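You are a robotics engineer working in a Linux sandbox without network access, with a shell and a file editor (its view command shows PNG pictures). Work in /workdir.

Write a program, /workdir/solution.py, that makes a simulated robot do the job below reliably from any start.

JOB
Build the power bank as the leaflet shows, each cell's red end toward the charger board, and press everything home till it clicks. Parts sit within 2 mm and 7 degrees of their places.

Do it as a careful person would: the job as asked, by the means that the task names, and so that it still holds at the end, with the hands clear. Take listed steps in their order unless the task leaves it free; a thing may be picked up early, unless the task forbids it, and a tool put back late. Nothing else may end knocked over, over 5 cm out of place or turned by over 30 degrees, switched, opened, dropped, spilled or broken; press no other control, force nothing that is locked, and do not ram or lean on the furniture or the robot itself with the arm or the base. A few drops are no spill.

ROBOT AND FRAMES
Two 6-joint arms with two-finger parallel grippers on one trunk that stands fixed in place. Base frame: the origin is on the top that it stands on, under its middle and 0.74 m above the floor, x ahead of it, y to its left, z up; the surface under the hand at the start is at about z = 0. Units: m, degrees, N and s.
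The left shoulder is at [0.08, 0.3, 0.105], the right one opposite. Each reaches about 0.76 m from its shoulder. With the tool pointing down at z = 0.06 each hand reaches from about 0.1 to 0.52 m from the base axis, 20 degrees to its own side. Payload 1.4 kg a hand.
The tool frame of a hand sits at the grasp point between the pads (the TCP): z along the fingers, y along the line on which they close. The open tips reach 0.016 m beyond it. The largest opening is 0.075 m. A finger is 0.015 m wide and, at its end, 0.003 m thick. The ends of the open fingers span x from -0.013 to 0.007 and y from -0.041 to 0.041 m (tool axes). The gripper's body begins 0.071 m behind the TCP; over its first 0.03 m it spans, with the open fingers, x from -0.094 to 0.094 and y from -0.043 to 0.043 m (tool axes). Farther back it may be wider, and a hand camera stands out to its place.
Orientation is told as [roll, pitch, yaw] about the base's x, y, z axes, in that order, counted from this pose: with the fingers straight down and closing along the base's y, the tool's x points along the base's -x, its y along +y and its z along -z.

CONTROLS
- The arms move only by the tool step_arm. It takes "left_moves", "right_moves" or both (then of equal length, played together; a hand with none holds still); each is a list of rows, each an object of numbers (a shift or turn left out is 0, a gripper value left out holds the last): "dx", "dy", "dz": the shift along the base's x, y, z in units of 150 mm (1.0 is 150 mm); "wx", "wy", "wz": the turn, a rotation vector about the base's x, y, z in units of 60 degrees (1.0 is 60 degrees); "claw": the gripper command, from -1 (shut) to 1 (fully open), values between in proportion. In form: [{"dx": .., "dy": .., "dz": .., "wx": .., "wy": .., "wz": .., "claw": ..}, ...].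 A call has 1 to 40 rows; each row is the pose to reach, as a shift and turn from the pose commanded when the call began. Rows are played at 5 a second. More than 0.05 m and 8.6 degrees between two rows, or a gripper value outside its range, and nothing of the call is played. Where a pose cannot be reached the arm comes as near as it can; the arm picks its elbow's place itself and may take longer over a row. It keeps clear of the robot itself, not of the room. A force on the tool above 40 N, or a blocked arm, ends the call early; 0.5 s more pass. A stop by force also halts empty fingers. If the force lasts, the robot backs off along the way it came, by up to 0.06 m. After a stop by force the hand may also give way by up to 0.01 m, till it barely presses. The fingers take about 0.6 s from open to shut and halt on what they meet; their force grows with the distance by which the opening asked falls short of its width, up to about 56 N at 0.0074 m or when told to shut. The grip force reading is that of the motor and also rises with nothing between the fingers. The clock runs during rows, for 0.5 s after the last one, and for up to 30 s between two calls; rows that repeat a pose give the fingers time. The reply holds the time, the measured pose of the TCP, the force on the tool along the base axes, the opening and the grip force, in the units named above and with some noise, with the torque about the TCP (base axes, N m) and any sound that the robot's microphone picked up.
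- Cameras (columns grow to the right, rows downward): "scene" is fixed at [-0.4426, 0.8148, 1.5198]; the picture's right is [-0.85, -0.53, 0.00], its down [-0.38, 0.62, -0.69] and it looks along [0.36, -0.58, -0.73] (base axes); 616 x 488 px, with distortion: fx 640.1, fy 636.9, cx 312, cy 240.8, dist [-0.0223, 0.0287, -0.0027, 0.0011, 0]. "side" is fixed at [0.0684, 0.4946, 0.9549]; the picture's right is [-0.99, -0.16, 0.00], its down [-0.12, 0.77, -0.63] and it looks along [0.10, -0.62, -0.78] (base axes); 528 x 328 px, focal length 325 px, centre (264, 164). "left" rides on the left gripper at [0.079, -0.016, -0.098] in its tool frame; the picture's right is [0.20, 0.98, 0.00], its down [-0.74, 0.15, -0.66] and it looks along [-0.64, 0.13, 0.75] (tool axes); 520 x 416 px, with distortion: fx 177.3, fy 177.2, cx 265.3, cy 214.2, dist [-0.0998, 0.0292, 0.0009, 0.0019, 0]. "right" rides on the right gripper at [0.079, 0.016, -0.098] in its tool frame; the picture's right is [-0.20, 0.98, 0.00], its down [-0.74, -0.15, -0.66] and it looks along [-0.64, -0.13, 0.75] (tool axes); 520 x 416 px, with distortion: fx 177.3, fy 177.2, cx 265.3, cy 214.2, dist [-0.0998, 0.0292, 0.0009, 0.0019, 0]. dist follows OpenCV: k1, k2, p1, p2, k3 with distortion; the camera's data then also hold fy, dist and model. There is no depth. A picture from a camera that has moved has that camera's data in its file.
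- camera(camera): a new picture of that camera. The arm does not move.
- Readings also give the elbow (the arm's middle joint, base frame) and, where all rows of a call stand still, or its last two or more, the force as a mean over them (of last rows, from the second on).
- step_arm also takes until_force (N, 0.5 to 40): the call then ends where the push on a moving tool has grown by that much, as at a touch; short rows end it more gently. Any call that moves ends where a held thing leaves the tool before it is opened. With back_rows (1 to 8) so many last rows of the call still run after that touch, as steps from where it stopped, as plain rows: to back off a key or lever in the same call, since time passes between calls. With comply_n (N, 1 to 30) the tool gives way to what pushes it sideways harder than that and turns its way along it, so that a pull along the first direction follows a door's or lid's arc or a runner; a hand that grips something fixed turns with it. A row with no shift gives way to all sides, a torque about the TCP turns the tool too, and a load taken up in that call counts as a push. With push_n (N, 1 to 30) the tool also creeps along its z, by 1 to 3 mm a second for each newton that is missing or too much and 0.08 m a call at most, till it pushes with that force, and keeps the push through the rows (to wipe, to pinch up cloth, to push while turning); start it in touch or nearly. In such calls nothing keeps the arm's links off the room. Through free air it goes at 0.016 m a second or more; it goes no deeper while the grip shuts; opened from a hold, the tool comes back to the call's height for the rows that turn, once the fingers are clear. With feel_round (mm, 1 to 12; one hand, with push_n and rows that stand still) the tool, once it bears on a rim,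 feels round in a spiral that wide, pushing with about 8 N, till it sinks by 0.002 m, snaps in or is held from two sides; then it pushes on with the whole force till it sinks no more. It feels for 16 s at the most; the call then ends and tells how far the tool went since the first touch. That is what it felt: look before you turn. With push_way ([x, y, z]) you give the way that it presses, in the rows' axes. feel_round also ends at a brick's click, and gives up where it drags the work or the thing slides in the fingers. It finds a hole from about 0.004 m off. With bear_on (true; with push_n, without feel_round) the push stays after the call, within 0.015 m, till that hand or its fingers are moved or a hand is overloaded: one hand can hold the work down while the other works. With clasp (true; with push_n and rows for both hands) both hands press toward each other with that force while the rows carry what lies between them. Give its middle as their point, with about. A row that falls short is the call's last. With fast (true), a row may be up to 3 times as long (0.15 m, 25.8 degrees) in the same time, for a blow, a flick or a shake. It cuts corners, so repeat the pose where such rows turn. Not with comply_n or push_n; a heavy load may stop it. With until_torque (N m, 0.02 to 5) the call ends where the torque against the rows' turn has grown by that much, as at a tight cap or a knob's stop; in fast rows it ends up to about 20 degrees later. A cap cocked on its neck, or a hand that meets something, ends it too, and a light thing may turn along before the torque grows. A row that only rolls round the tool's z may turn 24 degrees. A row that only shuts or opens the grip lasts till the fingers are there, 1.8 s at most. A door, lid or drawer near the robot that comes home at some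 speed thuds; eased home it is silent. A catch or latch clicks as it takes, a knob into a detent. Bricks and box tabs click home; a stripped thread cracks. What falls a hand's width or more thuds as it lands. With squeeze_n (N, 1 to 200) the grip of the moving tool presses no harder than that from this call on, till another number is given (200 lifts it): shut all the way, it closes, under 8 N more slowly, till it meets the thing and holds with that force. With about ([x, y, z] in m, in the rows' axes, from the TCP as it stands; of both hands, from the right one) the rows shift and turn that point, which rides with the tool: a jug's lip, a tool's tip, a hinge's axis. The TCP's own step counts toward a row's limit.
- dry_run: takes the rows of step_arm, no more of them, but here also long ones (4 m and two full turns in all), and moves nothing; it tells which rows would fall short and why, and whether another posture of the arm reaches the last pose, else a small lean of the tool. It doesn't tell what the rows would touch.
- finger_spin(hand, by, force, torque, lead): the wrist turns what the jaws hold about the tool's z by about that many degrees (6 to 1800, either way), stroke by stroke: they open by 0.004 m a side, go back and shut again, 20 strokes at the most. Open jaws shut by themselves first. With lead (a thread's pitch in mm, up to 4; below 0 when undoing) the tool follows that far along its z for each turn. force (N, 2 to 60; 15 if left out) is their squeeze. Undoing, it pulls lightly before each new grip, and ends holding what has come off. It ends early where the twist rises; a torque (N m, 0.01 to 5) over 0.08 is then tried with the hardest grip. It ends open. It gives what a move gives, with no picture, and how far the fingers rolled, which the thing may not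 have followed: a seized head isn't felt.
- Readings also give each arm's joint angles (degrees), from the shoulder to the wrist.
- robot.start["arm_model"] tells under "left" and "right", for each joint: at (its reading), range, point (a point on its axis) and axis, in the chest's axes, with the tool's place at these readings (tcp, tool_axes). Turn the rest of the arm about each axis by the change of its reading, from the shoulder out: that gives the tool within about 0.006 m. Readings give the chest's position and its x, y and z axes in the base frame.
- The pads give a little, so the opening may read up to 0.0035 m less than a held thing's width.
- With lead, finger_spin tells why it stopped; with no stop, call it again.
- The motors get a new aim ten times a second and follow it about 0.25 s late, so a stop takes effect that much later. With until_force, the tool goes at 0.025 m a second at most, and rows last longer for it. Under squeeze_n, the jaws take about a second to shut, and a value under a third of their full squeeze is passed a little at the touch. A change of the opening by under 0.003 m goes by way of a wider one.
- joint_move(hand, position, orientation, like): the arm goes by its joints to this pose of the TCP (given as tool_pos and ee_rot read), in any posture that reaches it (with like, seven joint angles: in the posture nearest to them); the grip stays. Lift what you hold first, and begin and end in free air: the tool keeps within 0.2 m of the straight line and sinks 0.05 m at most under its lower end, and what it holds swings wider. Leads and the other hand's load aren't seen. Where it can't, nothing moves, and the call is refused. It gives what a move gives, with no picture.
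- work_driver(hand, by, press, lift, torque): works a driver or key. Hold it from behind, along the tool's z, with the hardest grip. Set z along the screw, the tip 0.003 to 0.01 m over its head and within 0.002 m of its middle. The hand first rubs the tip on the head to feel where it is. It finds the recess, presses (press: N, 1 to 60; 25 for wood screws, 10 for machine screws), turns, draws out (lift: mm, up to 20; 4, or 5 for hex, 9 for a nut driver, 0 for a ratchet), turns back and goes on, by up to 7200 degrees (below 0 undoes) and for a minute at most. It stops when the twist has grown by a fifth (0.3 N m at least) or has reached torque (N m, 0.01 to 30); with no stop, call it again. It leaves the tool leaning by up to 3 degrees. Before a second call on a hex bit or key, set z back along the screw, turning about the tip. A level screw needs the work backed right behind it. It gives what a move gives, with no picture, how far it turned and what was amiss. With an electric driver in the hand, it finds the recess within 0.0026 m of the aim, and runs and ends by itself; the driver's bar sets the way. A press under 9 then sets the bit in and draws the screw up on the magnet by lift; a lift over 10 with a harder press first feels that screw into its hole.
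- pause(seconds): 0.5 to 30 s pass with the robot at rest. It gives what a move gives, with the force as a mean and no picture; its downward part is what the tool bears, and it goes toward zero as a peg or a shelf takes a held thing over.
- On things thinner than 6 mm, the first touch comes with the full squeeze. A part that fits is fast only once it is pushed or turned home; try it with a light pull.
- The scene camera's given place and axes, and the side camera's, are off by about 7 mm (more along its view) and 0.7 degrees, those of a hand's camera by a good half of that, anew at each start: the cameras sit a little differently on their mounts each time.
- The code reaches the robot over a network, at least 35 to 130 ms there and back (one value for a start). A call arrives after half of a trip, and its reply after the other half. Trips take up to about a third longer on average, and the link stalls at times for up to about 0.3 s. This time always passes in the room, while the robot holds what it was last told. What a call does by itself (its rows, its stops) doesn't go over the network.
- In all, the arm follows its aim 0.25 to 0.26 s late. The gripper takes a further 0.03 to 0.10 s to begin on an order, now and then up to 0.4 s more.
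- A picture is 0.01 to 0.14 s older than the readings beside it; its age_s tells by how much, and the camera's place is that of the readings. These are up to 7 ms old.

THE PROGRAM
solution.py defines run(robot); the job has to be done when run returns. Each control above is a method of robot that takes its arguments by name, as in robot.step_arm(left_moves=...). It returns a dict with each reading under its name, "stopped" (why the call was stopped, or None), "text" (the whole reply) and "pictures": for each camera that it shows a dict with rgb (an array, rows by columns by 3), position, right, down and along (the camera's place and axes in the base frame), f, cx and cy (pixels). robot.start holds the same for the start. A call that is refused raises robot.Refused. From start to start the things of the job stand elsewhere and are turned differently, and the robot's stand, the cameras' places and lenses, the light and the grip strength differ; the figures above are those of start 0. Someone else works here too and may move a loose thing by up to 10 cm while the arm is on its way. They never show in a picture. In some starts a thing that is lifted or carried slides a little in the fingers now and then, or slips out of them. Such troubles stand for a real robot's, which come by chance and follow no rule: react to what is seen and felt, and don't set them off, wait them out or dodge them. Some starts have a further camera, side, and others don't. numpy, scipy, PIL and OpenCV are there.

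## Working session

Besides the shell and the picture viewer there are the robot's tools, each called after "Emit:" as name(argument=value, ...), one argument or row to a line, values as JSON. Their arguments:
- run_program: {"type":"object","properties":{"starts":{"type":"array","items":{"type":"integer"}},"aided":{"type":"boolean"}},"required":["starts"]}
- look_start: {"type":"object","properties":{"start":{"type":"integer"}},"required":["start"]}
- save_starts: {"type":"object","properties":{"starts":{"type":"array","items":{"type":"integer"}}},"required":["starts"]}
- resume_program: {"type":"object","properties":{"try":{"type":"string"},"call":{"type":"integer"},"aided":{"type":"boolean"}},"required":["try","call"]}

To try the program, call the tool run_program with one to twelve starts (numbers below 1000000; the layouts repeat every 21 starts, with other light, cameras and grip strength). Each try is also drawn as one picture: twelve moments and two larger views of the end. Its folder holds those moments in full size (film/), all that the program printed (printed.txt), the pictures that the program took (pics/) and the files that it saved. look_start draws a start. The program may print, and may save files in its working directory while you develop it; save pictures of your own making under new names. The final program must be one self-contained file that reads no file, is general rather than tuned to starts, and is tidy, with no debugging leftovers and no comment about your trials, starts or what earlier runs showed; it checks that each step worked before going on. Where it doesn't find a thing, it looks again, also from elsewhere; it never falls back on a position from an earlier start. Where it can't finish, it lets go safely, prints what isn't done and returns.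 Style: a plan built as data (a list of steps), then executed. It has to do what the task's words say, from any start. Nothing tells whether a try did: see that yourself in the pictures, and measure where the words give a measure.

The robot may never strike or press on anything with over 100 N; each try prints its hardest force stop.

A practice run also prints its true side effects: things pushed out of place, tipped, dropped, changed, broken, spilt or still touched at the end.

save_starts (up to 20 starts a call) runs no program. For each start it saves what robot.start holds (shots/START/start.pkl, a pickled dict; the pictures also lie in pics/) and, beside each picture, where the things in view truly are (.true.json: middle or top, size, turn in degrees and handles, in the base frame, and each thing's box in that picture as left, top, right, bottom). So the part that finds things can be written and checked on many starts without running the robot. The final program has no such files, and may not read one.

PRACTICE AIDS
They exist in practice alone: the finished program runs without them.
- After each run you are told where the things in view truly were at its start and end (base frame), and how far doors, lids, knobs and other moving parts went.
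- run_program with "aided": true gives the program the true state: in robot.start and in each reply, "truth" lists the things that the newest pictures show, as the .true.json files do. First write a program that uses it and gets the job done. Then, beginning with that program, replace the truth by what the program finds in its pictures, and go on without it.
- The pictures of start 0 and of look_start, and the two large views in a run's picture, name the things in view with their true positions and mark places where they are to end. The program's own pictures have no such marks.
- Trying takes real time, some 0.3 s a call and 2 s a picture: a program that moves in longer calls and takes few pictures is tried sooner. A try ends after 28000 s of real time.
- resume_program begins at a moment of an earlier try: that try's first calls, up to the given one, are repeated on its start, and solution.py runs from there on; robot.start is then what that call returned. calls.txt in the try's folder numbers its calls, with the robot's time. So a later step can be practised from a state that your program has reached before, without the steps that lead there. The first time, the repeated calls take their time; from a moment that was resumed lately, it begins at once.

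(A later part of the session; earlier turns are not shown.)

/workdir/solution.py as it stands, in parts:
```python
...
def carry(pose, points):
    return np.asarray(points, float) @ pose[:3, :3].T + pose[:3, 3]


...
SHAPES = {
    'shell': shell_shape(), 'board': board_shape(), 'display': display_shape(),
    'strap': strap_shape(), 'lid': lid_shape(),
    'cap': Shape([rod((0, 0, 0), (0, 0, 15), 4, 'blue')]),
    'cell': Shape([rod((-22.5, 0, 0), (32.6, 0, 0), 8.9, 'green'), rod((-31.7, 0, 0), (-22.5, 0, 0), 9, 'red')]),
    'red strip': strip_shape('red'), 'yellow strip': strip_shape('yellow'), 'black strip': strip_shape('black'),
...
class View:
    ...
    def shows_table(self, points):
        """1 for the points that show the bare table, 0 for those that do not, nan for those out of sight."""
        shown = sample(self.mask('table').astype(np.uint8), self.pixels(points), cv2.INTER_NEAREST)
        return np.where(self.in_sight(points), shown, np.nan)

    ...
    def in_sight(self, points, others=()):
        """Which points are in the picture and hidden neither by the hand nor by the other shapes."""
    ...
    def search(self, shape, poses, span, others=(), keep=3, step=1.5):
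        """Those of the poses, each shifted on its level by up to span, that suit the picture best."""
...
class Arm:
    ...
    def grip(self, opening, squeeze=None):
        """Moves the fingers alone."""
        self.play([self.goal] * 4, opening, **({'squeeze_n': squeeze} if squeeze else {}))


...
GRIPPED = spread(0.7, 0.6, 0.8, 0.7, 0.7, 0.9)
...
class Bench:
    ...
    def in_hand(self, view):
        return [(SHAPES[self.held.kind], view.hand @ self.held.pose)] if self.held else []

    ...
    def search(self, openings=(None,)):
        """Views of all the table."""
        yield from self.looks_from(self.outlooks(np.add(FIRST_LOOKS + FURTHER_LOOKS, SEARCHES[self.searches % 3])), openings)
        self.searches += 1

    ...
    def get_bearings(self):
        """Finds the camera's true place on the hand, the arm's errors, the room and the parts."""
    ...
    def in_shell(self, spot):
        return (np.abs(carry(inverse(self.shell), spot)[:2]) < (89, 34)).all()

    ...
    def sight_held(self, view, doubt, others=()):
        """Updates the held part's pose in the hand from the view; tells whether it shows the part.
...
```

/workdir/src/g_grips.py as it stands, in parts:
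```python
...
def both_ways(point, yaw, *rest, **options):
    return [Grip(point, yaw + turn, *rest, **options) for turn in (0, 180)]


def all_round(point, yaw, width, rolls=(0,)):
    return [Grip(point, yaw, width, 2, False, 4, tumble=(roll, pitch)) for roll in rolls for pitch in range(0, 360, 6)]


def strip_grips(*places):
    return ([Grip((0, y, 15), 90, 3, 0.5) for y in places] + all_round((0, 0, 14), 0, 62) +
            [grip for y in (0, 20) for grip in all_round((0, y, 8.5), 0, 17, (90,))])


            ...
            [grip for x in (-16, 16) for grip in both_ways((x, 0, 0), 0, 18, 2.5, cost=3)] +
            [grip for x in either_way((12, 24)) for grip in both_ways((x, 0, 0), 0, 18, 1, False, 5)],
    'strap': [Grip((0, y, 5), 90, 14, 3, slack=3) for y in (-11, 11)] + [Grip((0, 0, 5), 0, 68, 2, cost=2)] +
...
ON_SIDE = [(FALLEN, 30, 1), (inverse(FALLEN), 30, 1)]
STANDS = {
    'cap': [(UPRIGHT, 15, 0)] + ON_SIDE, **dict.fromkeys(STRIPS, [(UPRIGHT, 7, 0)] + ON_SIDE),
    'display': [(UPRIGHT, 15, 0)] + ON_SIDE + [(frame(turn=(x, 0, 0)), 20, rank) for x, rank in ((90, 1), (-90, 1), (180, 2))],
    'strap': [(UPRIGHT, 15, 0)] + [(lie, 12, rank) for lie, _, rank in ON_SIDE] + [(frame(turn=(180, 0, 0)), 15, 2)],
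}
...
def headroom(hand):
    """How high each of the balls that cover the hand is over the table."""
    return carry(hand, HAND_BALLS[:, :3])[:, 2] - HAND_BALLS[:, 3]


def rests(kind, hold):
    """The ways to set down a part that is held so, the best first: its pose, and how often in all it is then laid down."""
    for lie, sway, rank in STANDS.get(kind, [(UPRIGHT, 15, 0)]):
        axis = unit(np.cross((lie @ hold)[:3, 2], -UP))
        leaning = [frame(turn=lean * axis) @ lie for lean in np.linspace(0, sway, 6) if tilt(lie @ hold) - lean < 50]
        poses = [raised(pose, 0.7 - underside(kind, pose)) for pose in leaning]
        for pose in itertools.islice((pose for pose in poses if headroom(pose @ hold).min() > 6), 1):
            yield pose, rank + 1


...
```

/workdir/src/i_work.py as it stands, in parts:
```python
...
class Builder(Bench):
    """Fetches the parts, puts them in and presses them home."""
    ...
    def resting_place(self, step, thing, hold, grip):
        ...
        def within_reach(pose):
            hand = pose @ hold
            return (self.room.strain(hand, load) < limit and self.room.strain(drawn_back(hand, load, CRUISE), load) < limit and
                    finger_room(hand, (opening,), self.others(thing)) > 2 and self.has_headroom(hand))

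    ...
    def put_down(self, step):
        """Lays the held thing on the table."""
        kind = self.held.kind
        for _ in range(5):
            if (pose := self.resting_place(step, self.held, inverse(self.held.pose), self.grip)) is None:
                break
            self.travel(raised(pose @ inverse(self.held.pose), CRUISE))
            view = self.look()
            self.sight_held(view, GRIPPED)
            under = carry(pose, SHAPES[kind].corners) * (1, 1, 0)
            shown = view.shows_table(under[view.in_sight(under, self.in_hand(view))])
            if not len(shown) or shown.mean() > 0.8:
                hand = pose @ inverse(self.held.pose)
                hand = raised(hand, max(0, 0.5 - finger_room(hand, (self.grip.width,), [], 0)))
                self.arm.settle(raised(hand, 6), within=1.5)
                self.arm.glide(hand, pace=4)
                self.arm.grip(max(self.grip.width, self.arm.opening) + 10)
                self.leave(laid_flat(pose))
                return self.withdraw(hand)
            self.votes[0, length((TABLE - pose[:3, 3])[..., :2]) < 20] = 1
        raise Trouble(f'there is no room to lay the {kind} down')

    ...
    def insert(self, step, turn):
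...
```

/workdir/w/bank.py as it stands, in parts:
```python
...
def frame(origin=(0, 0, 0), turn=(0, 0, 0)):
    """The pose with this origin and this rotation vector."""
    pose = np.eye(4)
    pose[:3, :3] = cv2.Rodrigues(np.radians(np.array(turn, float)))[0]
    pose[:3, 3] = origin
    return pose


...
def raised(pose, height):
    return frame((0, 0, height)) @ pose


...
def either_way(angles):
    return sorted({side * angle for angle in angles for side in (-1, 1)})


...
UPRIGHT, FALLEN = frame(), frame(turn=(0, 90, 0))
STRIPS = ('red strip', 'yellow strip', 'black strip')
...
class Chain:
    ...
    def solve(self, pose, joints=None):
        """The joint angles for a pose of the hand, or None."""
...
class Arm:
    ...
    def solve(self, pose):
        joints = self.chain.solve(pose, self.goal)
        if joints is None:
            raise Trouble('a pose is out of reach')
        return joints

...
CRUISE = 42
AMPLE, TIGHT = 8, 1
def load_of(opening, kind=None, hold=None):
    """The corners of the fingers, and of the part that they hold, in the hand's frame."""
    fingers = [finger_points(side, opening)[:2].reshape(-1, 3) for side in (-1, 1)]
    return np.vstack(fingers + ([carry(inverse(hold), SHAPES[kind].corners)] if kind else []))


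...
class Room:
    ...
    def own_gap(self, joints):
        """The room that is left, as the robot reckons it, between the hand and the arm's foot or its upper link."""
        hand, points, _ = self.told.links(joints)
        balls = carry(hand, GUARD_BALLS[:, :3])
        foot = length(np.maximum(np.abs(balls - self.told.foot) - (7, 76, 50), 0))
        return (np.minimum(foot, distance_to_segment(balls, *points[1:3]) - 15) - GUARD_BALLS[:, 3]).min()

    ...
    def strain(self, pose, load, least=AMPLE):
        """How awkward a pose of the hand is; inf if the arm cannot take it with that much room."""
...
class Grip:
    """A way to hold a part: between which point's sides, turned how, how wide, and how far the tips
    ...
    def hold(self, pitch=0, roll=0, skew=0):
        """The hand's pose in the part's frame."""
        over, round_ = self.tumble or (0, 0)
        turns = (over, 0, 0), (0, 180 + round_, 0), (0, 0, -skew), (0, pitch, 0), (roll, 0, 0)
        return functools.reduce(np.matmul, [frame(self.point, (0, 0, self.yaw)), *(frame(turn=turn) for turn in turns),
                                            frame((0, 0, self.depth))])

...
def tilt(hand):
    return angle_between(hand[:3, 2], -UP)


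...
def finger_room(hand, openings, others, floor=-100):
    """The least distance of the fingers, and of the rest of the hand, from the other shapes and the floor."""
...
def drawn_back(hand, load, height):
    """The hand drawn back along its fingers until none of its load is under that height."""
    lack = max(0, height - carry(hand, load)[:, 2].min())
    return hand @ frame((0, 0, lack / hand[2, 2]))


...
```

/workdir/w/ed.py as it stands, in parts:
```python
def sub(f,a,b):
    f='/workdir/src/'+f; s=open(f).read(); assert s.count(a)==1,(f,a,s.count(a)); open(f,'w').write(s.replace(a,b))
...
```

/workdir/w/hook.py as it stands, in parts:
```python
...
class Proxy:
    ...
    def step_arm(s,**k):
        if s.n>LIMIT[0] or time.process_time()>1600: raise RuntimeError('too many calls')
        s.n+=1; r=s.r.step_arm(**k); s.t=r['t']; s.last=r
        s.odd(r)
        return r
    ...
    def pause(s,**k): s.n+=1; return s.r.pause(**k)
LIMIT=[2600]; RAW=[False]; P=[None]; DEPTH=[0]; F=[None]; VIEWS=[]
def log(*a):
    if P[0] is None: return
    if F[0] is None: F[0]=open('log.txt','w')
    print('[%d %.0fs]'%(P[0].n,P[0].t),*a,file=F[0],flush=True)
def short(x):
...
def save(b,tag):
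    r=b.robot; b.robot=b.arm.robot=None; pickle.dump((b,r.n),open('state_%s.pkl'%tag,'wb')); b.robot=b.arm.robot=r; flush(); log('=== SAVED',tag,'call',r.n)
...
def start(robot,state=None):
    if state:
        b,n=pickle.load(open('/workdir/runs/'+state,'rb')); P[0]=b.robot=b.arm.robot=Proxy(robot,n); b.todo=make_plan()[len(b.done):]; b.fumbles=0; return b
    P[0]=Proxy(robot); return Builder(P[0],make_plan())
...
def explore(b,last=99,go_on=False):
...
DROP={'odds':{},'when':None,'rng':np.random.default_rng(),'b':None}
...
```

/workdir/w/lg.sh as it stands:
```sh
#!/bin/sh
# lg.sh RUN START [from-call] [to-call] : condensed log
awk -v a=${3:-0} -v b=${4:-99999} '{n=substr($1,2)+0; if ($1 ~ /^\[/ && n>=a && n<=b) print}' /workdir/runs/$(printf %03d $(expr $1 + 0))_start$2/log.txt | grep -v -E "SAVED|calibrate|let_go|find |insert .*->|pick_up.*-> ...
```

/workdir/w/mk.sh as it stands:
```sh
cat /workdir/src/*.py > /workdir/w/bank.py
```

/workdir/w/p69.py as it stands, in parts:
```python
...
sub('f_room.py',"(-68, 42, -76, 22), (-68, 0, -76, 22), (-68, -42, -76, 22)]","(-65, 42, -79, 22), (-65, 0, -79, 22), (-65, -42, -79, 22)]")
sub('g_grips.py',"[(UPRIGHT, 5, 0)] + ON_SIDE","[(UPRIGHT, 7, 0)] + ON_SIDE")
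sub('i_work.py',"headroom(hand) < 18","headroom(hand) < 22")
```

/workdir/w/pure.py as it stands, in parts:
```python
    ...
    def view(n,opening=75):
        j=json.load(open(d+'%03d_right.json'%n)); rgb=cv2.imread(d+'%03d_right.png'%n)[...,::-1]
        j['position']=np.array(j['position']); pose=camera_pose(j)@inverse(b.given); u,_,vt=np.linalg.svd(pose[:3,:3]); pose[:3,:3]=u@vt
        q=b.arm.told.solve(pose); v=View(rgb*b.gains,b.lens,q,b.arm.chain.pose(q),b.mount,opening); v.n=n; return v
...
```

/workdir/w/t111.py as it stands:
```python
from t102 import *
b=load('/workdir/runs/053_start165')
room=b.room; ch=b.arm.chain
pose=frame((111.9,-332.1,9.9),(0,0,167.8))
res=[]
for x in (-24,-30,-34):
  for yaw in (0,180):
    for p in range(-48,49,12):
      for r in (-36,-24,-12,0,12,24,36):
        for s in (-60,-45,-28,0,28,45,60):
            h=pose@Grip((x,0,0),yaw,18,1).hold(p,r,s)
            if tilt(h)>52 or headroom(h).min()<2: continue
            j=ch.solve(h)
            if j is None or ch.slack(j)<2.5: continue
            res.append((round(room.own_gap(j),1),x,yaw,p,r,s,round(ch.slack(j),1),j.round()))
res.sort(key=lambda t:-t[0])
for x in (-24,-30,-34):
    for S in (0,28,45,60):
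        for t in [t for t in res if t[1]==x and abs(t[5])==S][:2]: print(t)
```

```bash
cd /workdir/w; cat >> t111.py <<'EOF'
print()
out=[]
for t in res:
    if t[0]<6: break
    g=Grip((t[1],0,0),t[2],18,1); sk=np.radians(abs(t[5])); w=(18+13*np.sin(sk))/np.cos(sk)
    h=pose@g.hold(*t[3:6])@frame((0,0,-1.3)); load_=load_of(w+4.4)
    u=ch.solve(drawn_back(h,load_,CRUISE))
    print('%5.1f'%t[0],t[1:6],'tilt %.0f'%tilt(h),'floor %.1f'%finger_room(h,(w+4.4,18),[],.3),'strain %.1f'%room.strain(h,load_,TIGHT),'up %.1f %.1f'%(room.strain(drawn_back(h,load_,CRUISE+8),load_,TIGHT),room.own_gap(u)))
EOF
python t111.py | sed -n '/^$/,$p' | head -40; grep -n "^SKIN\|^def finger_points" -A8 ../src/*.py | head -40
```

```text
 26.7 (-34, 180, 12, -36, 28) tilt 38 floor -4.1 strain 5.9 up inf 34.2
 24.4 (-34, 180, 24, -24, 45) tilt 33 floor -3.7 strain 3.5 up inf 30.7
 23.6 (-30, 180, 12, -36, 28) tilt 38 floor -4.1 strain 5.9 up inf 30.5
 22.6 (-34, 180, 12, 36, -28) tilt 38 floor -4.1 strain 5.6 up inf 34.7
 21.7 (-34, 180, 24, 24, -28) tilt 33 floor -1.6 strain 3.3 up 4.1 44.4
 21.6 (-30, 180, 24, -24, 45) tilt 33 floor -3.7 strain 3.5 up inf 26.8
 20.3 (-34, 180, 12, -36, 45) tilt 38 floor -7.4 strain 6.1 up inf 33.9
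 19.8 (-34, 180, 36, 12, -28) tilt 38 floor 1.1 strain 4.9 up inf 38.8
 18.8 (-24, 180, 12, -36, 28) tilt 38 floor -4.1 strain 5.9 up inf 24.9
 18.7 (-30, 180, 12, 36, -28) tilt 38 floor -4.1 strain 5.6 up inf 30.9
 18.3 (-34, 180, 12, -24, 28) tilt 27 floor -0.9 strain 2.0 up 3.3 21.7
 17.8 (-30, 180, 24, 24, -28) tilt 33 floor -1.6 strain 3.3 up 4.1 40.8
 17.6 (-34, 180, 12, 36, -45) tilt 38 floor -7.4 strain 5.8 up inf 35.1
 17.3 (-30, 180, 12, -36, 45) tilt 38 floor -7.4 strain 6.1 up inf 30.2
 17.3 (-34, 180, 24, -24, 60) tilt 33 floor -7.4 strain 3.6 up inf 25.3
 16.6 (-34, 180, 0, 36, -28) tilt 36 floor -3.0 strain 4.3 up 5.4 19.4
 16.5 (-34, 180, 12, 24, -28) tilt 27 floor -0.9 strain 1.8 up 2.4 29.1
 16.4 (-34, 180, 12, -36, 60) tilt 38 floor -13.1 strain 6.3 up inf 35.0
 16.2 (-24, 180, 24, -24, 45) tilt 33 floor -3.7 strain 3.5 up inf 20.9
 15.9 (-30, 180, 36, 12, -28) tilt 38 floor 1.1 strain 4.9 up inf 36.8
 15.8 (-34, 180, 0, -36, 28) tilt 36 floor -3.0 strain 4.6 up inf 20.8
 15.5 (-30, 180, 12, -24, 28) tilt 27 floor -0.9 strain 2.0 up 3.5 17.8
 15.5 (-34, 180, 24, -24, 28) tilt 33 floor -1.6 strain 3.4 up 5.1 34.0
 15.5 (-34, 180, 24, 12, -28) tilt 27 floor 1.8 strain 1.3 up 2.1 32.6
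 14.6 (-34, 180, 0, -36, 45) tilt 36 floor -6.3 strain 4.9 up inf 24.0
 14.6 (-34, 180, 12, 36, -60) tilt 38 floor -13.1 strain 6.0 up inf 36.8
 14.4 (-34, 180, 24, 24, -45) tilt 33 floor -3.7 strain 3.4 up inf 39.5
 13.8 (-34, 180, 36, -12, 60) tilt 38 floor -1.5 strain 5.0 up 4.6 22.7
 13.7 (-30, 180, 12, 36, -45) tilt 38 floor -7.4 strain 5.8 up inf 31.5
 13.6 (-30, 180, 12, -36, 60) tilt 38 floor -13.1 strain 6.2 up inf 31.5
 13.6 (-30, 180, 24, -24, 28) tilt 33 floor -1.6 strain 3.4 up 5.0 32.4
 13.5 (-30, 180, 24, -24, 60) tilt 33 floor -7.4 strain 3.6 up inf 21.4
 13.3 (-34, 180, 12, -24, 45) tilt 27 floor -3.1 strain 2.2 up 4.2 16.7
 13.2 (-34, 180, 0, 36, -45) tilt 36 floor -6.3 strain 4.5 up inf 21.0
 13.1 (-24, 180, 12, -36, 45) tilt 38 floor -7.4 strain 6.1 up inf 24.7
 12.9 (-24, 180, 12, 36, -28) tilt 38 floor -4.1 strain 5.6 up inf 25.3
 12.7 (-30, 180, 0, 36, -28) tilt 36 floor -3.0 strain 4.3 up 5.7 15.7
 12.6 (-34, 180, 36, 0, -28) tilt 36 floor 4.3 strain 2.3 up 3.9 26.4
 12.5 (-30, 180, 12, 24, -28) tilt 27 floor -0.9 strain 1.8 up 2.5 25.7
../src/b_shapes.py:142:def finger_points(side, opening):
../src/b_shapes.py-143-    """A finger's front and back corners, inside and outside, at its tip, its knee and its root."""
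../src/b_shapes.py-144-    levels = ((0, 7, -6.9, 0, 2.8), (-26.7, 6.9, -29, 1.3, 7.7), (-51, 7.1, -49.6, 2.5, 17.7))
../src/b_shapes.py-145-    return np.array([[(x, side * (opening / 2 + y), z) for x in (front, back) for y in (inner, outer)]
../src/b_shapes.py-146-                     for z, front, back, inner, outer in levels])
../src/b_shapes.py-147-
../src/b_shapes.py-148-
../src/b_shapes.py-149-def finger_edges(opening):
../src/b_shapes.py-150-    """The fingers' outline as the hand camera sees it, when nearly shut or fully open."""
--
../src/b_shapes.py:172:SKIN = {side: finger_skin(side) for side in (-1, 1)}
../src/b_shapes.py-173-FINGERS = {side: Shape([Solid(finger_points(side, 0)[k:k + 2].reshape(-1, 3)) for k in (0, 1)])
../src/b_shapes.py-174-           for side in (-1, 1)}
../src/b_shapes.py-175-GRIPPER = Shape([box((-70, 8), (-62, 62), (-130, -51))])
../src/b_shapes.py-176-
../src/b_shapes.py-177-
../src/b_shapes.py-178-PLUS_SIGNS = np.array([(x, y, 3.9) for x in (-47, 23.2) for y in (-22.05, 0, 22.05)])
../src/b_shapes.py-179-
../src/b_shapes.py-180-
```

```bash
cd /workdir/w; cp -r ../src src_053; cat ed.py | head -20; (time python t105.py cell 60) 2>&1 | head -4 | cut -c1-900; cat > p70.py <<'EOF'
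from ed import *
sub('g_grips.py',"""[grip for x in either_way((12, 24)) for grip in both_ways((x, 0, 0), 0, 18, 1, False, 5)],""",
"""[grip for x in either_way((12, 24, 32)) for grip in both_ways((x, 0, 0), 0, 18, 1, False, max(5, abs(x) / 4))],""")
sub('g_grips.py',"all_round((0, 0, 14), 0, 62)","all_round((0, 0, 15.5), 0, 62)")
sub('g_grips.py',"[(UPRIGHT, 7, 0)] + ON_SIDE","[(UPRIGHT, 4, 0)] + ON_SIDE")
sub('g_grips.py',"""    for lie, sway, rank in STANDS.get(kind, [(UPRIGHT, 15, 0)]):
""","""    spare = -0.5 if kind in STRIPS else 6
    for lie, sway, rank in STANDS.get(kind, [(UPRIGHT, 15, 0)]):
""")
sub('g_grips.py',"headroom(pose @ hold).min() > 6), 1)","headroom(pose @ hold).min() > spare), 1)")
sub('i_work.py',"""            return (self.room.strain(hand, load) < limit and self.room.strain(drawn_back(hand, load, CRUISE), load) < limit and
""","""            return (all(self.room.strain(over, load) < limit for over in (raised(hand, 5), drawn_back(hand, load, CRUISE))) and
""")
EOF
python p70.py; sh mk.sh; (time python t105.py cell 60) 2>&1 | head -4 | cut -c1-900; cat t108.py
```

```text
def sub(f,a,b):
    f='/workdir/src/'+f; s=open(f).read(); assert s.count(a)==1,(f,a,s.count(a)); open(f,'w').write(s.replace(a,b))
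def between(f,a,b,new):
    f='/workdir/src/'+f; s=open(f).read(); i=s.index(a); j=s.index(b,i) if b else len(s); open(f,'w').write(s[:i]+new+s[j:])
8 of 60
54 NONE r92 b-83 h-16 4s; 3 NONE r92 b-81 h-24 4s; 48 NONE r64 b-79 h31 4s; 38 NONE r86 b-50 h79 9s; 2 NONE r69 b-40 h-67 10s; 19 NONE r82 b85 h-81 7s; 12 NONE r68 b89 h68 4s; 8 NONE r75 b98 h-65 6s

real	1m13.039s
5 of 60
48 NONE r64 b-79 h31 6s; 38 NONE r86 b-50 h79 11s; 19 NONE r82 b85 h-81 10s; 12 NONE r68 b89 h68 6s; 8 NONE r75 b98 h-65 8s

real	1m19.291s
"""chains of put-downs for tumbled parts"""
from t102 import *
import bank
LIES={'cap':[FALLEN],'display':[FALLEN,frame(turn=(90,0,0)),frame(turn=(180,0,0))],'red strip':[FALLEN],'strap':[frame(turn=(180,0,0))]}
def one(a):
    kind,seed=a; rng=np.random.default_rng(seed); n=sorted(B)[seed%len(B)]; b=load(B[n]); step=[s for s in b.todo if s.kind==kind][0]; t=time.time()
    if not b.is_handy(b.shell,2.6): return None
    k=b.todo.index(step); b.done=b.todo[:k]; b.todo=b.todo[k:]; b.loose=[p for p in b.loose if p.kind in [s.kind for s in b.todo[1:]] and p.kind!=kind]
    while True:
        P=frame(b.arm.chain.foot+rng.uniform(130,400)*direction(rng.uniform(-60,55)),(0,0,rng.uniform(0,360)))@LIES[kind][rng.integers(len(LIES[kind]))]; P=raised(P,.7-underside(kind,P))
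        c=carry(P,SHAPES[kind].corners); ij=np.rint((c[:,:2]-(-60,-740))/5).astype(int).clip(0,(119,167))
        if b.bare[ij[:,0],ij[:,1]].all() and all(s.distance(carry(inverse(p),c)).min()>10 for s,p in b.others()) and b.room.gaps(c).min()>20: break
    part=Part(kind,P,9,True); out=[]
    for _ in range(6):
        b.loose.append(part); b.held=None
        o=next((x for x in itertools.islice(b.options(part,step),100) if b.can_reach(part.pose@x[1].reach)),None)
        if o is None: return 'NOPICK %s %d %s'%(kind,seed,out)
        _,pick,stops=o; out.append('p%.0f'%np.degrees(np.arcsin((part.pose@pick.reach)[2,0]))); part.tried.append(pick.hold)
        if not stops: return 'ok%d %s %d %s %.0fs'%(len(out)//2,kind,seed,out,time.time()-t)
        b.loose.remove(part); b.held=replace(part,pose=inverse(pick.hold))
        P=b.resting_place(step,b.held,pick.hold,pick.grip)
        if P is None: return 'NOREST %s %d %s'%(kind,seed,out)
        out.append('d%.0f'%np.degrees(np.arcsin((P@pick.hold)[2,0])))
        P=laid_flat(P); part=replace(part,pose=raised(P,.7-underside(kind,P)))
    return 'LONG %s %d %s'%(kind,seed,out)
if __name__=='__main__':
    with mp.Pool(2) as p: R=[r for r in p.map(one,[(k,s) for k in LIES for s in range(int(sys.argv[1]))],1) if r]
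    for k in LIES:
        M=[r for r in R if ' %s '%k in r]; print(k,sorted(r.split()[0] for r in M)); print('\n'.join('   '+r for i,r in enumerate(M) if i<1 or not r.startswith("ok") or int(r.split()[-1][:-1])>30))
```

```bash
cd /workdir/w; sed "s/^LIES=.*/LIES={'red strip':[FALLEN],'yellow strip':[FALLEN,inverse(FALLEN)]}/" t108.py > t112.py; sed -i 's/if i<1 or/if i<4 or/' t112.py; time timeout 200 python t112.py 8
```

```text
red strip ['ok2', 'ok2', 'ok2', 'ok2', 'ok2']
   ok2 red strip 2 ['p-0', 'd-0', 'p-42', 'd45', 'p-0'] 5s
   ok2 red strip 3 ['p-0', 'd-0', 'p-42', 'd45', 'p12'] 15s
   ok2 red strip 4 ['p-30', 'd-30', 'p-42', 'd45', 'p-0'] 6s
   ok2 red strip 5 ['p-30', 'd-30', 'p-42', 'd45', 'p-0'] 8s
yellow strip ['ok1', 'ok2', 'ok2', 'ok2', 'ok3']
   ok3 yellow strip 2 ['p-0', 'd-0', 'p-0', 'd-0', 'p-42', 'd45', 'p-0'] 24s
   ok2 yellow strip 3 ['p12', 'd12', 'p-42', 'd45', 'p-12'] 16s
   ok2 yellow strip 4 ['p-0', 'd-0', 'p-42', 'd45', 'p-0'] 7s
   ok2 yellow strip 5 ['p18', 'd18', 'p-42', 'd45', 'p-0'] 16s
real	1m6.428s
user	2m5.209s
sys	0m0.319s
```

```bash
cd /workdir/w; grep -B16 -A6 "MISHAP there is no room" ../runs/053_start169/log.txt | grep -v glide | cut -c1-260; echo; W=200 sh lg.sh 53 166 | grep -B9 -A1 "MISHAP the cell does not" | cut -c1-200 | head -50
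```

```text
[395 543s]   make_up P(76.6,-456.7,8.3 h80.1 t0.1) 1.60  -> None err [-0.12 -0.23  0.29  0.05  0.05  0.16] F [ 0.1  1.2 -0.6]
[396 547s]   grip 0 15  -> None 18.3 at P(76.5,-457.1,8.5 h80.2 t0.1)
[397 549s]  pick_up cell@P(96.2,-442.9,9.3 h35.1 t0.1) Pick(P(-24.0,0.0,-1.0 h45.0 t0.0) y180 w18 o50 ())  -> None 
[398 549s]   resting_place middle cell of the first row cell@P(24.3,-0.0,-0.7 h-0.0 t0.0) P(-24.3,0.0,-0.7 h-0.0 t0.0) Grip(point=(-24, 0, 0), yaw=180, width=1  -> P(120.0,-545.0,9.8 h15.0 t0.0) 
[401 552s]   sight_held v401 arr  -> False Fit(P(121.9,-540.7,34.0 h14.8 t12.7) s0.23 v0.94) held P(24.3,-0.0,-0.7 h-0.0 t0.0) EST (196.2,-179.0,50.9) y90 t0 TRUE (206.5,-168.2,49.0) y70 t2 foot39
[402 552s]   resting_place middle cell of the first row cell@P(24.3,-0.0,-0.7 h-0.0 t0.0) P(-24.3,0.0,-0.7 h-0.0 t0.0) Grip(point=(-24, 0, 0), yaw=180, width=1  -> P(15.0,-545.0,9.8 h-15.0 t0.0) 
[405 554s]   sight_held v405 arr  -> False Fit(P(16.4,-547.0,33.6 h-15.5 t11.8) s0.18 v0.94) held P(24.3,-0.0,-0.7 h-0.0 t0.0) EST (174.1,-281.0,50.3) y60 t0 TRUE (188.9,-276.3,49.0) y40 t3 foot38
[406 554s]   resting_place middle cell of the first row cell@P(24.3,-0.0,-0.7 h-0.0 t0.0) P(-24.3,0.0,-0.7 h-0.0 t0.0) Grip(point=(-24, 0, 0), yaw=180, width=1  -> P(150.0,-65.0,9.8 h165.0 t0.0) 
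[410 562s]   sight_held v410 arr  -> False Fit(P(150.9,-65.9,35.3 h163.4 t12.5) s0.20 v0.94) held P(24.3,-0.0,-0.7 h-0.0 t0.0) EST (-250.3,-23.7,52.4) y-122 t1 TRUE (-261.0,-27.4,51.0) y-142 t3 foot40
[411 562s]   resting_place middle cell of the first row cell@P(24.3,-0.0,-0.7 h-0.0 t0.0) P(-24.3,0.0,-0.7 h-0.0 t0.0) Grip(point=(-24, 0, 0), yaw=180, width=1  -> P(300.0,-245.0,9.8 h135.0 t0.0) 
[414 565s]   sight_held v414 arr  -> False Fit(P(298.1,-243.4,34.6 h134.4 t11.2) s0.21 v0.94) held P(24.3,-0.0,-0.7 h-0.0 t0.0) EST (-40.1,70.0,51.9) y-151 t0 TRUE (-52.9,73.2,49.0) y-170 t3 foot38
[415 565s]   resting_place middle cell of the first row cell@P(24.3,-0.0,-0.7 h-0.0 t0.0) P(-24.3,0.0,-0.7 h-0.0 t0.0) Grip(point=(-24, 0, 0), yaw=180, width=1  -> P(180.0,-515.0,9.8 h75.0 t0.0) 
[418 569s]   sight_held v418 arr  -> False Fit(P(181.9,-510.7,34.5 h74.1 t12.3) s0.18 v0.94) held P(24.3,-0.0,-0.7 h-0.0 t0.0) EST (184.3,-114.3,52.0) y149 t0 TRUE (182.4,-99.6,50.0) y130 t4 foot39
[418 569s]  put_down middle cell of the first row  TROUBLE there is no room to lay the cell down
[418 569s] fetch middle cell of the first row  TROUBLE there is no room to lay the cell down
[418 569s] MISHAP there is no room to lay the cell down
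[419 570s]  grip 0  -> None 18.4 at P(174.8,-535.1,51.5 h75.1 t0.2)
[420 573s]  settle P(174.9,-535.0,51.4 h75.2 t0.2) within=1 tries=4 -> None err [-0.33  0.48 -0.3  -0.07  0.12 -0.2 ] F [ 1.5 -0.4 -0.1]
[420 573s] recover   -> None 
[421 573s]   resting_place middle cell of the first row cell@P(24.3,-0.0,-0.7 h-0.0 t0.0) P(-24.3,0.0,-0.7 h-0.0 t0.0) Grip(point=(-24, 0, 0), yaw=180, width=1  -> P(285.0,-425.0,9.8 h-165.0 t0.0) 
[424 579s]   sight_held v424 arr  -> False Fit(P(282.9,-424.9,34.0 h-166.5 t11.6) s0.16 v0.94) held P(24.3,-0.0,-0.7 h-0.0 t0.0) EST (131.3,7.6,51.9) y-91 t0 TRUE (122.3,0.4,49.0) y-111 t4 foot37

384 close_in Fit(P(296.7,-629.9,9.5 h-140.5 t0.0) s0.90 v1.00)
385 make_up P(296.3,-630.3,7.0 h-140.5 t12.0) 1.60 err [ 0.38 -0.24 -0.49] F [-0.1 -0.6 -0.1]
386 grip 0 15 17.3
387 glide P(296.3,-630.3,19.0 h-140.5 t12.0) err [-0.87 1.32 -4.88] F [ 2.2 -1.2 -1.1]
392 sight_held v392 True s0.79 v0.58) held P(-0.4,0.0,-2.2 h-0.0 t11.4) EST (-21.3,2.4,50.2) y-0 t8 TRUE (-20.9,2.7,53.0) y0 t8 foot39
395 sight_held v395 True s0.66 v0.58) held P(-0.4,0.0,-2.2 h-0.0 t11.3) EST (-18.4,-0.2,36.3) y-0 t8 TRUE (-18.0,-0.4,39.0) y0 t7 foot26
397 sight_held v397 True s0.70 v0.58) held P(-0.3,0.0,-2.1 h-0.0 t11.2) EST (-18.3,-0.1,36.3) y-0 t8 TRUE (-17.0,-0.4,39.0) y0 t7 foot26
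403 sight_held v403 True s0.73 v0.61) held P(-1.3,0.0,-2.5 h-0.0 t1.8) EST (-23.8,-0.1,18.2) y0 t17 TRUE (-22.0,-0.2,21.0) y0 t7 foot8
403 kept_in_grip -> False 
403 MISHAP the cell does not go in
404 grip 0 17.3
--
410 sight_held v410 True s0.74 v0.55) held P(-1.2,0.0,-3.1 h-0.0 t2.8) EST (-18.2,1.3,55.2) y-0 t8 TRUE (-15.0,0.5,56.0) y0 t2 foot46
412 sight_held v412 True s0.73 v0.57) held P(-1.2,0.0,-3.0 h-0.0 t3.0) EST (-18.7,0.6,37.2) y-0 t8 TRUE (-16.0,0.6,38.0) y0 t1 foot29
414 sight_held v414 True s0.75 v0.58) held P(-1.2,0.0,-3.1 h-0.0 t3.4) EST (-18.5,0.2,36.7) y-0 t8 TRUE (-16.0,-0.4,38.0) y0 t1 foot28
416 sight_held v416 True s0.73 v0.57) held P(-1.2,0.0,-3.0 h-0.0 t3.6) EST (-18.4,0.1,37.0) y0 t8 TRUE (-16.0,-0.4,39.0) y0 t1 foot30
418 sight_held v418 True s0.67 v0.57) held P(-1.1,0.0,-3.0 h-0.0 t3.7) EST (-18.4,0.7,36.9) y0 t8 TRUE (-16.0,0.6,39.0) y0 t1 foot29
420 sight_held v420 True s0.76 v0.57) held P(-1.1,0.0,-3.0 h-0.0 t4.0) EST (-18.8,0.4,36.6) y0 t8 TRUE (-16.0,0.6,38.0) y0 t0 foot29
424 glide P(233.8,-215.4,20.0 h-88.1 t11.9) err [ 0.05 -2.09 3.26] F [-0.6 1.6 1.9]
425 glide P(233.8,-215.4,20.0 h-88.1 t11.9) err [ 0.38 -3.28 2.85] F [-0.4 -0.3 1.4]
425 lower -> False 
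425 MISHAP the cell does not go in
426 grip 0 17.3
427 recover 
432 sight_held v432 True s0.72 v0.59) held P(-1.3,0.0,-2.6 h-0.0 t3.8) EST (-19.6,0.6,53.9) y0 t9 TRUE (-19.0,0.7,56.0) y0 t4 foot45
434 sight_held v434 True s0.70 v0.58) held P(-1.4,0.0,-2.7 h-0.0 t4.0) EST (-18.2,0.3,37.8) y0 t8 TRUE (-15.0,0.5,40.0) y0 t3 foot29
437 sight_held v437 True s0.67 v0.60) held P(-1.3,0.0,-2.7 h-0.0 t4.0) EST (-19.2,0.6,37.3) y0 t8 TRUE (-17.0,0.6,40.0) y0 t3 foot29
440 sight_held v440 True s0.70 v0.58) held P(-1.3,0.0,-2.7 h-0.0 t4.1) EST (-17.5,-0.0,36.8) y0 t8 TRUE (-15.0,0.5,40.0) y0 t4 foot29
446 sight_held v446 True s0.68 v0.59) held P(-2.3,0.0,-2.3 h-0.0 t3.0) EST (-24.3,0.1,17.7) y0 t15 TRUE (-20.0,-0.3,21.0) y0 t4 foot9
446 kept_in_grip -> False 
446 MISHAP the cell does not go in
447 grip 0 17.3
```

```bash
cd /workdir/w; cat > p71.py <<'EOF'
from ed import *
sub('i_work.py',"""            self.sight_held(view, GRIPPED)
            under = carry(pose, SHAPES[kind].corners) * (1, 1, 0)
            shown = view.shows_table(under[view.in_sight(under, self.in_hand(view))])
            if not len(shown) or shown.mean() > 0.8:
""","""            sighted = self.sight_held(view, GRIPPED)
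            under = carry(pose, SHAPES[kind].corners) * (1, 1, 0)
            shown = view.shows_table(under[view.in_sight(under, self.in_hand(view))])
            if not len(shown) or shown.mean() > (0.8 if sighted else 0.3):
""")
EOF
python p71.py; sh mk.sh; sed -i 's/if s.n>LIMIT\[0\] or time.process_time()>1600/if s.n>LIMIT[0] or s.t>TMAX[0] or time.process_time()>1600/; s/^LIMIT=\[2600\];/LIMIT=[2600]; TMAX=[2000];/' hook.py; cat > sol_t54.py <<'EOF'
import sys; sys.path.insert(0,'/workdir/w')
from hook import *
import hook, re
N=int(re.search(r'start(\d+)',os.getcwd()).group(1))
TMAX[0]=620
left={'end':3 if N in (176,177) else 0,'drop':1}
prev=Builder.options
def options(s,part,step):
    o=prev(s,part,step)
    if left['end']>0 and part.kind=='cell' and part in s.loose and not s.in_shell(part.middle):
        left['end']-=1; log('FORCED END',short(part))
        return (x for x in o if abs(x[1].grip.point[0])==32 and 31<x[1].opening<40 and tilt(part.pose@x[1].reach)>20)
    return o
Builder.options=options
def plan_drop(b):
    DROP['b']=b; DROP['when']=None
    if 'strip' in b.todo[0].kind and left['drop']: left['drop']=0; DROP['when']=('transit',DROP['rng'].uniform(.15,.6))
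hook.plan_drop=plan_drop
@guarded
def run(robot):
    b=start(robot); b.get_bearings()
    if N in (165,149): b.todo[:]=[s for s in b.todo if s.kind=='cell']
    elif N in (176,177): b.todo[:]=[s for s in b.todo if s.kind=='cell'][:2]
    else: b.todo[:]=[s for s in b.todo if 'strip' in s.kind][N%3:][:1]
    save(b,0); explore(b)
EOF
cp sol_t54.py ../solution.py
```

```text
(no output)
```

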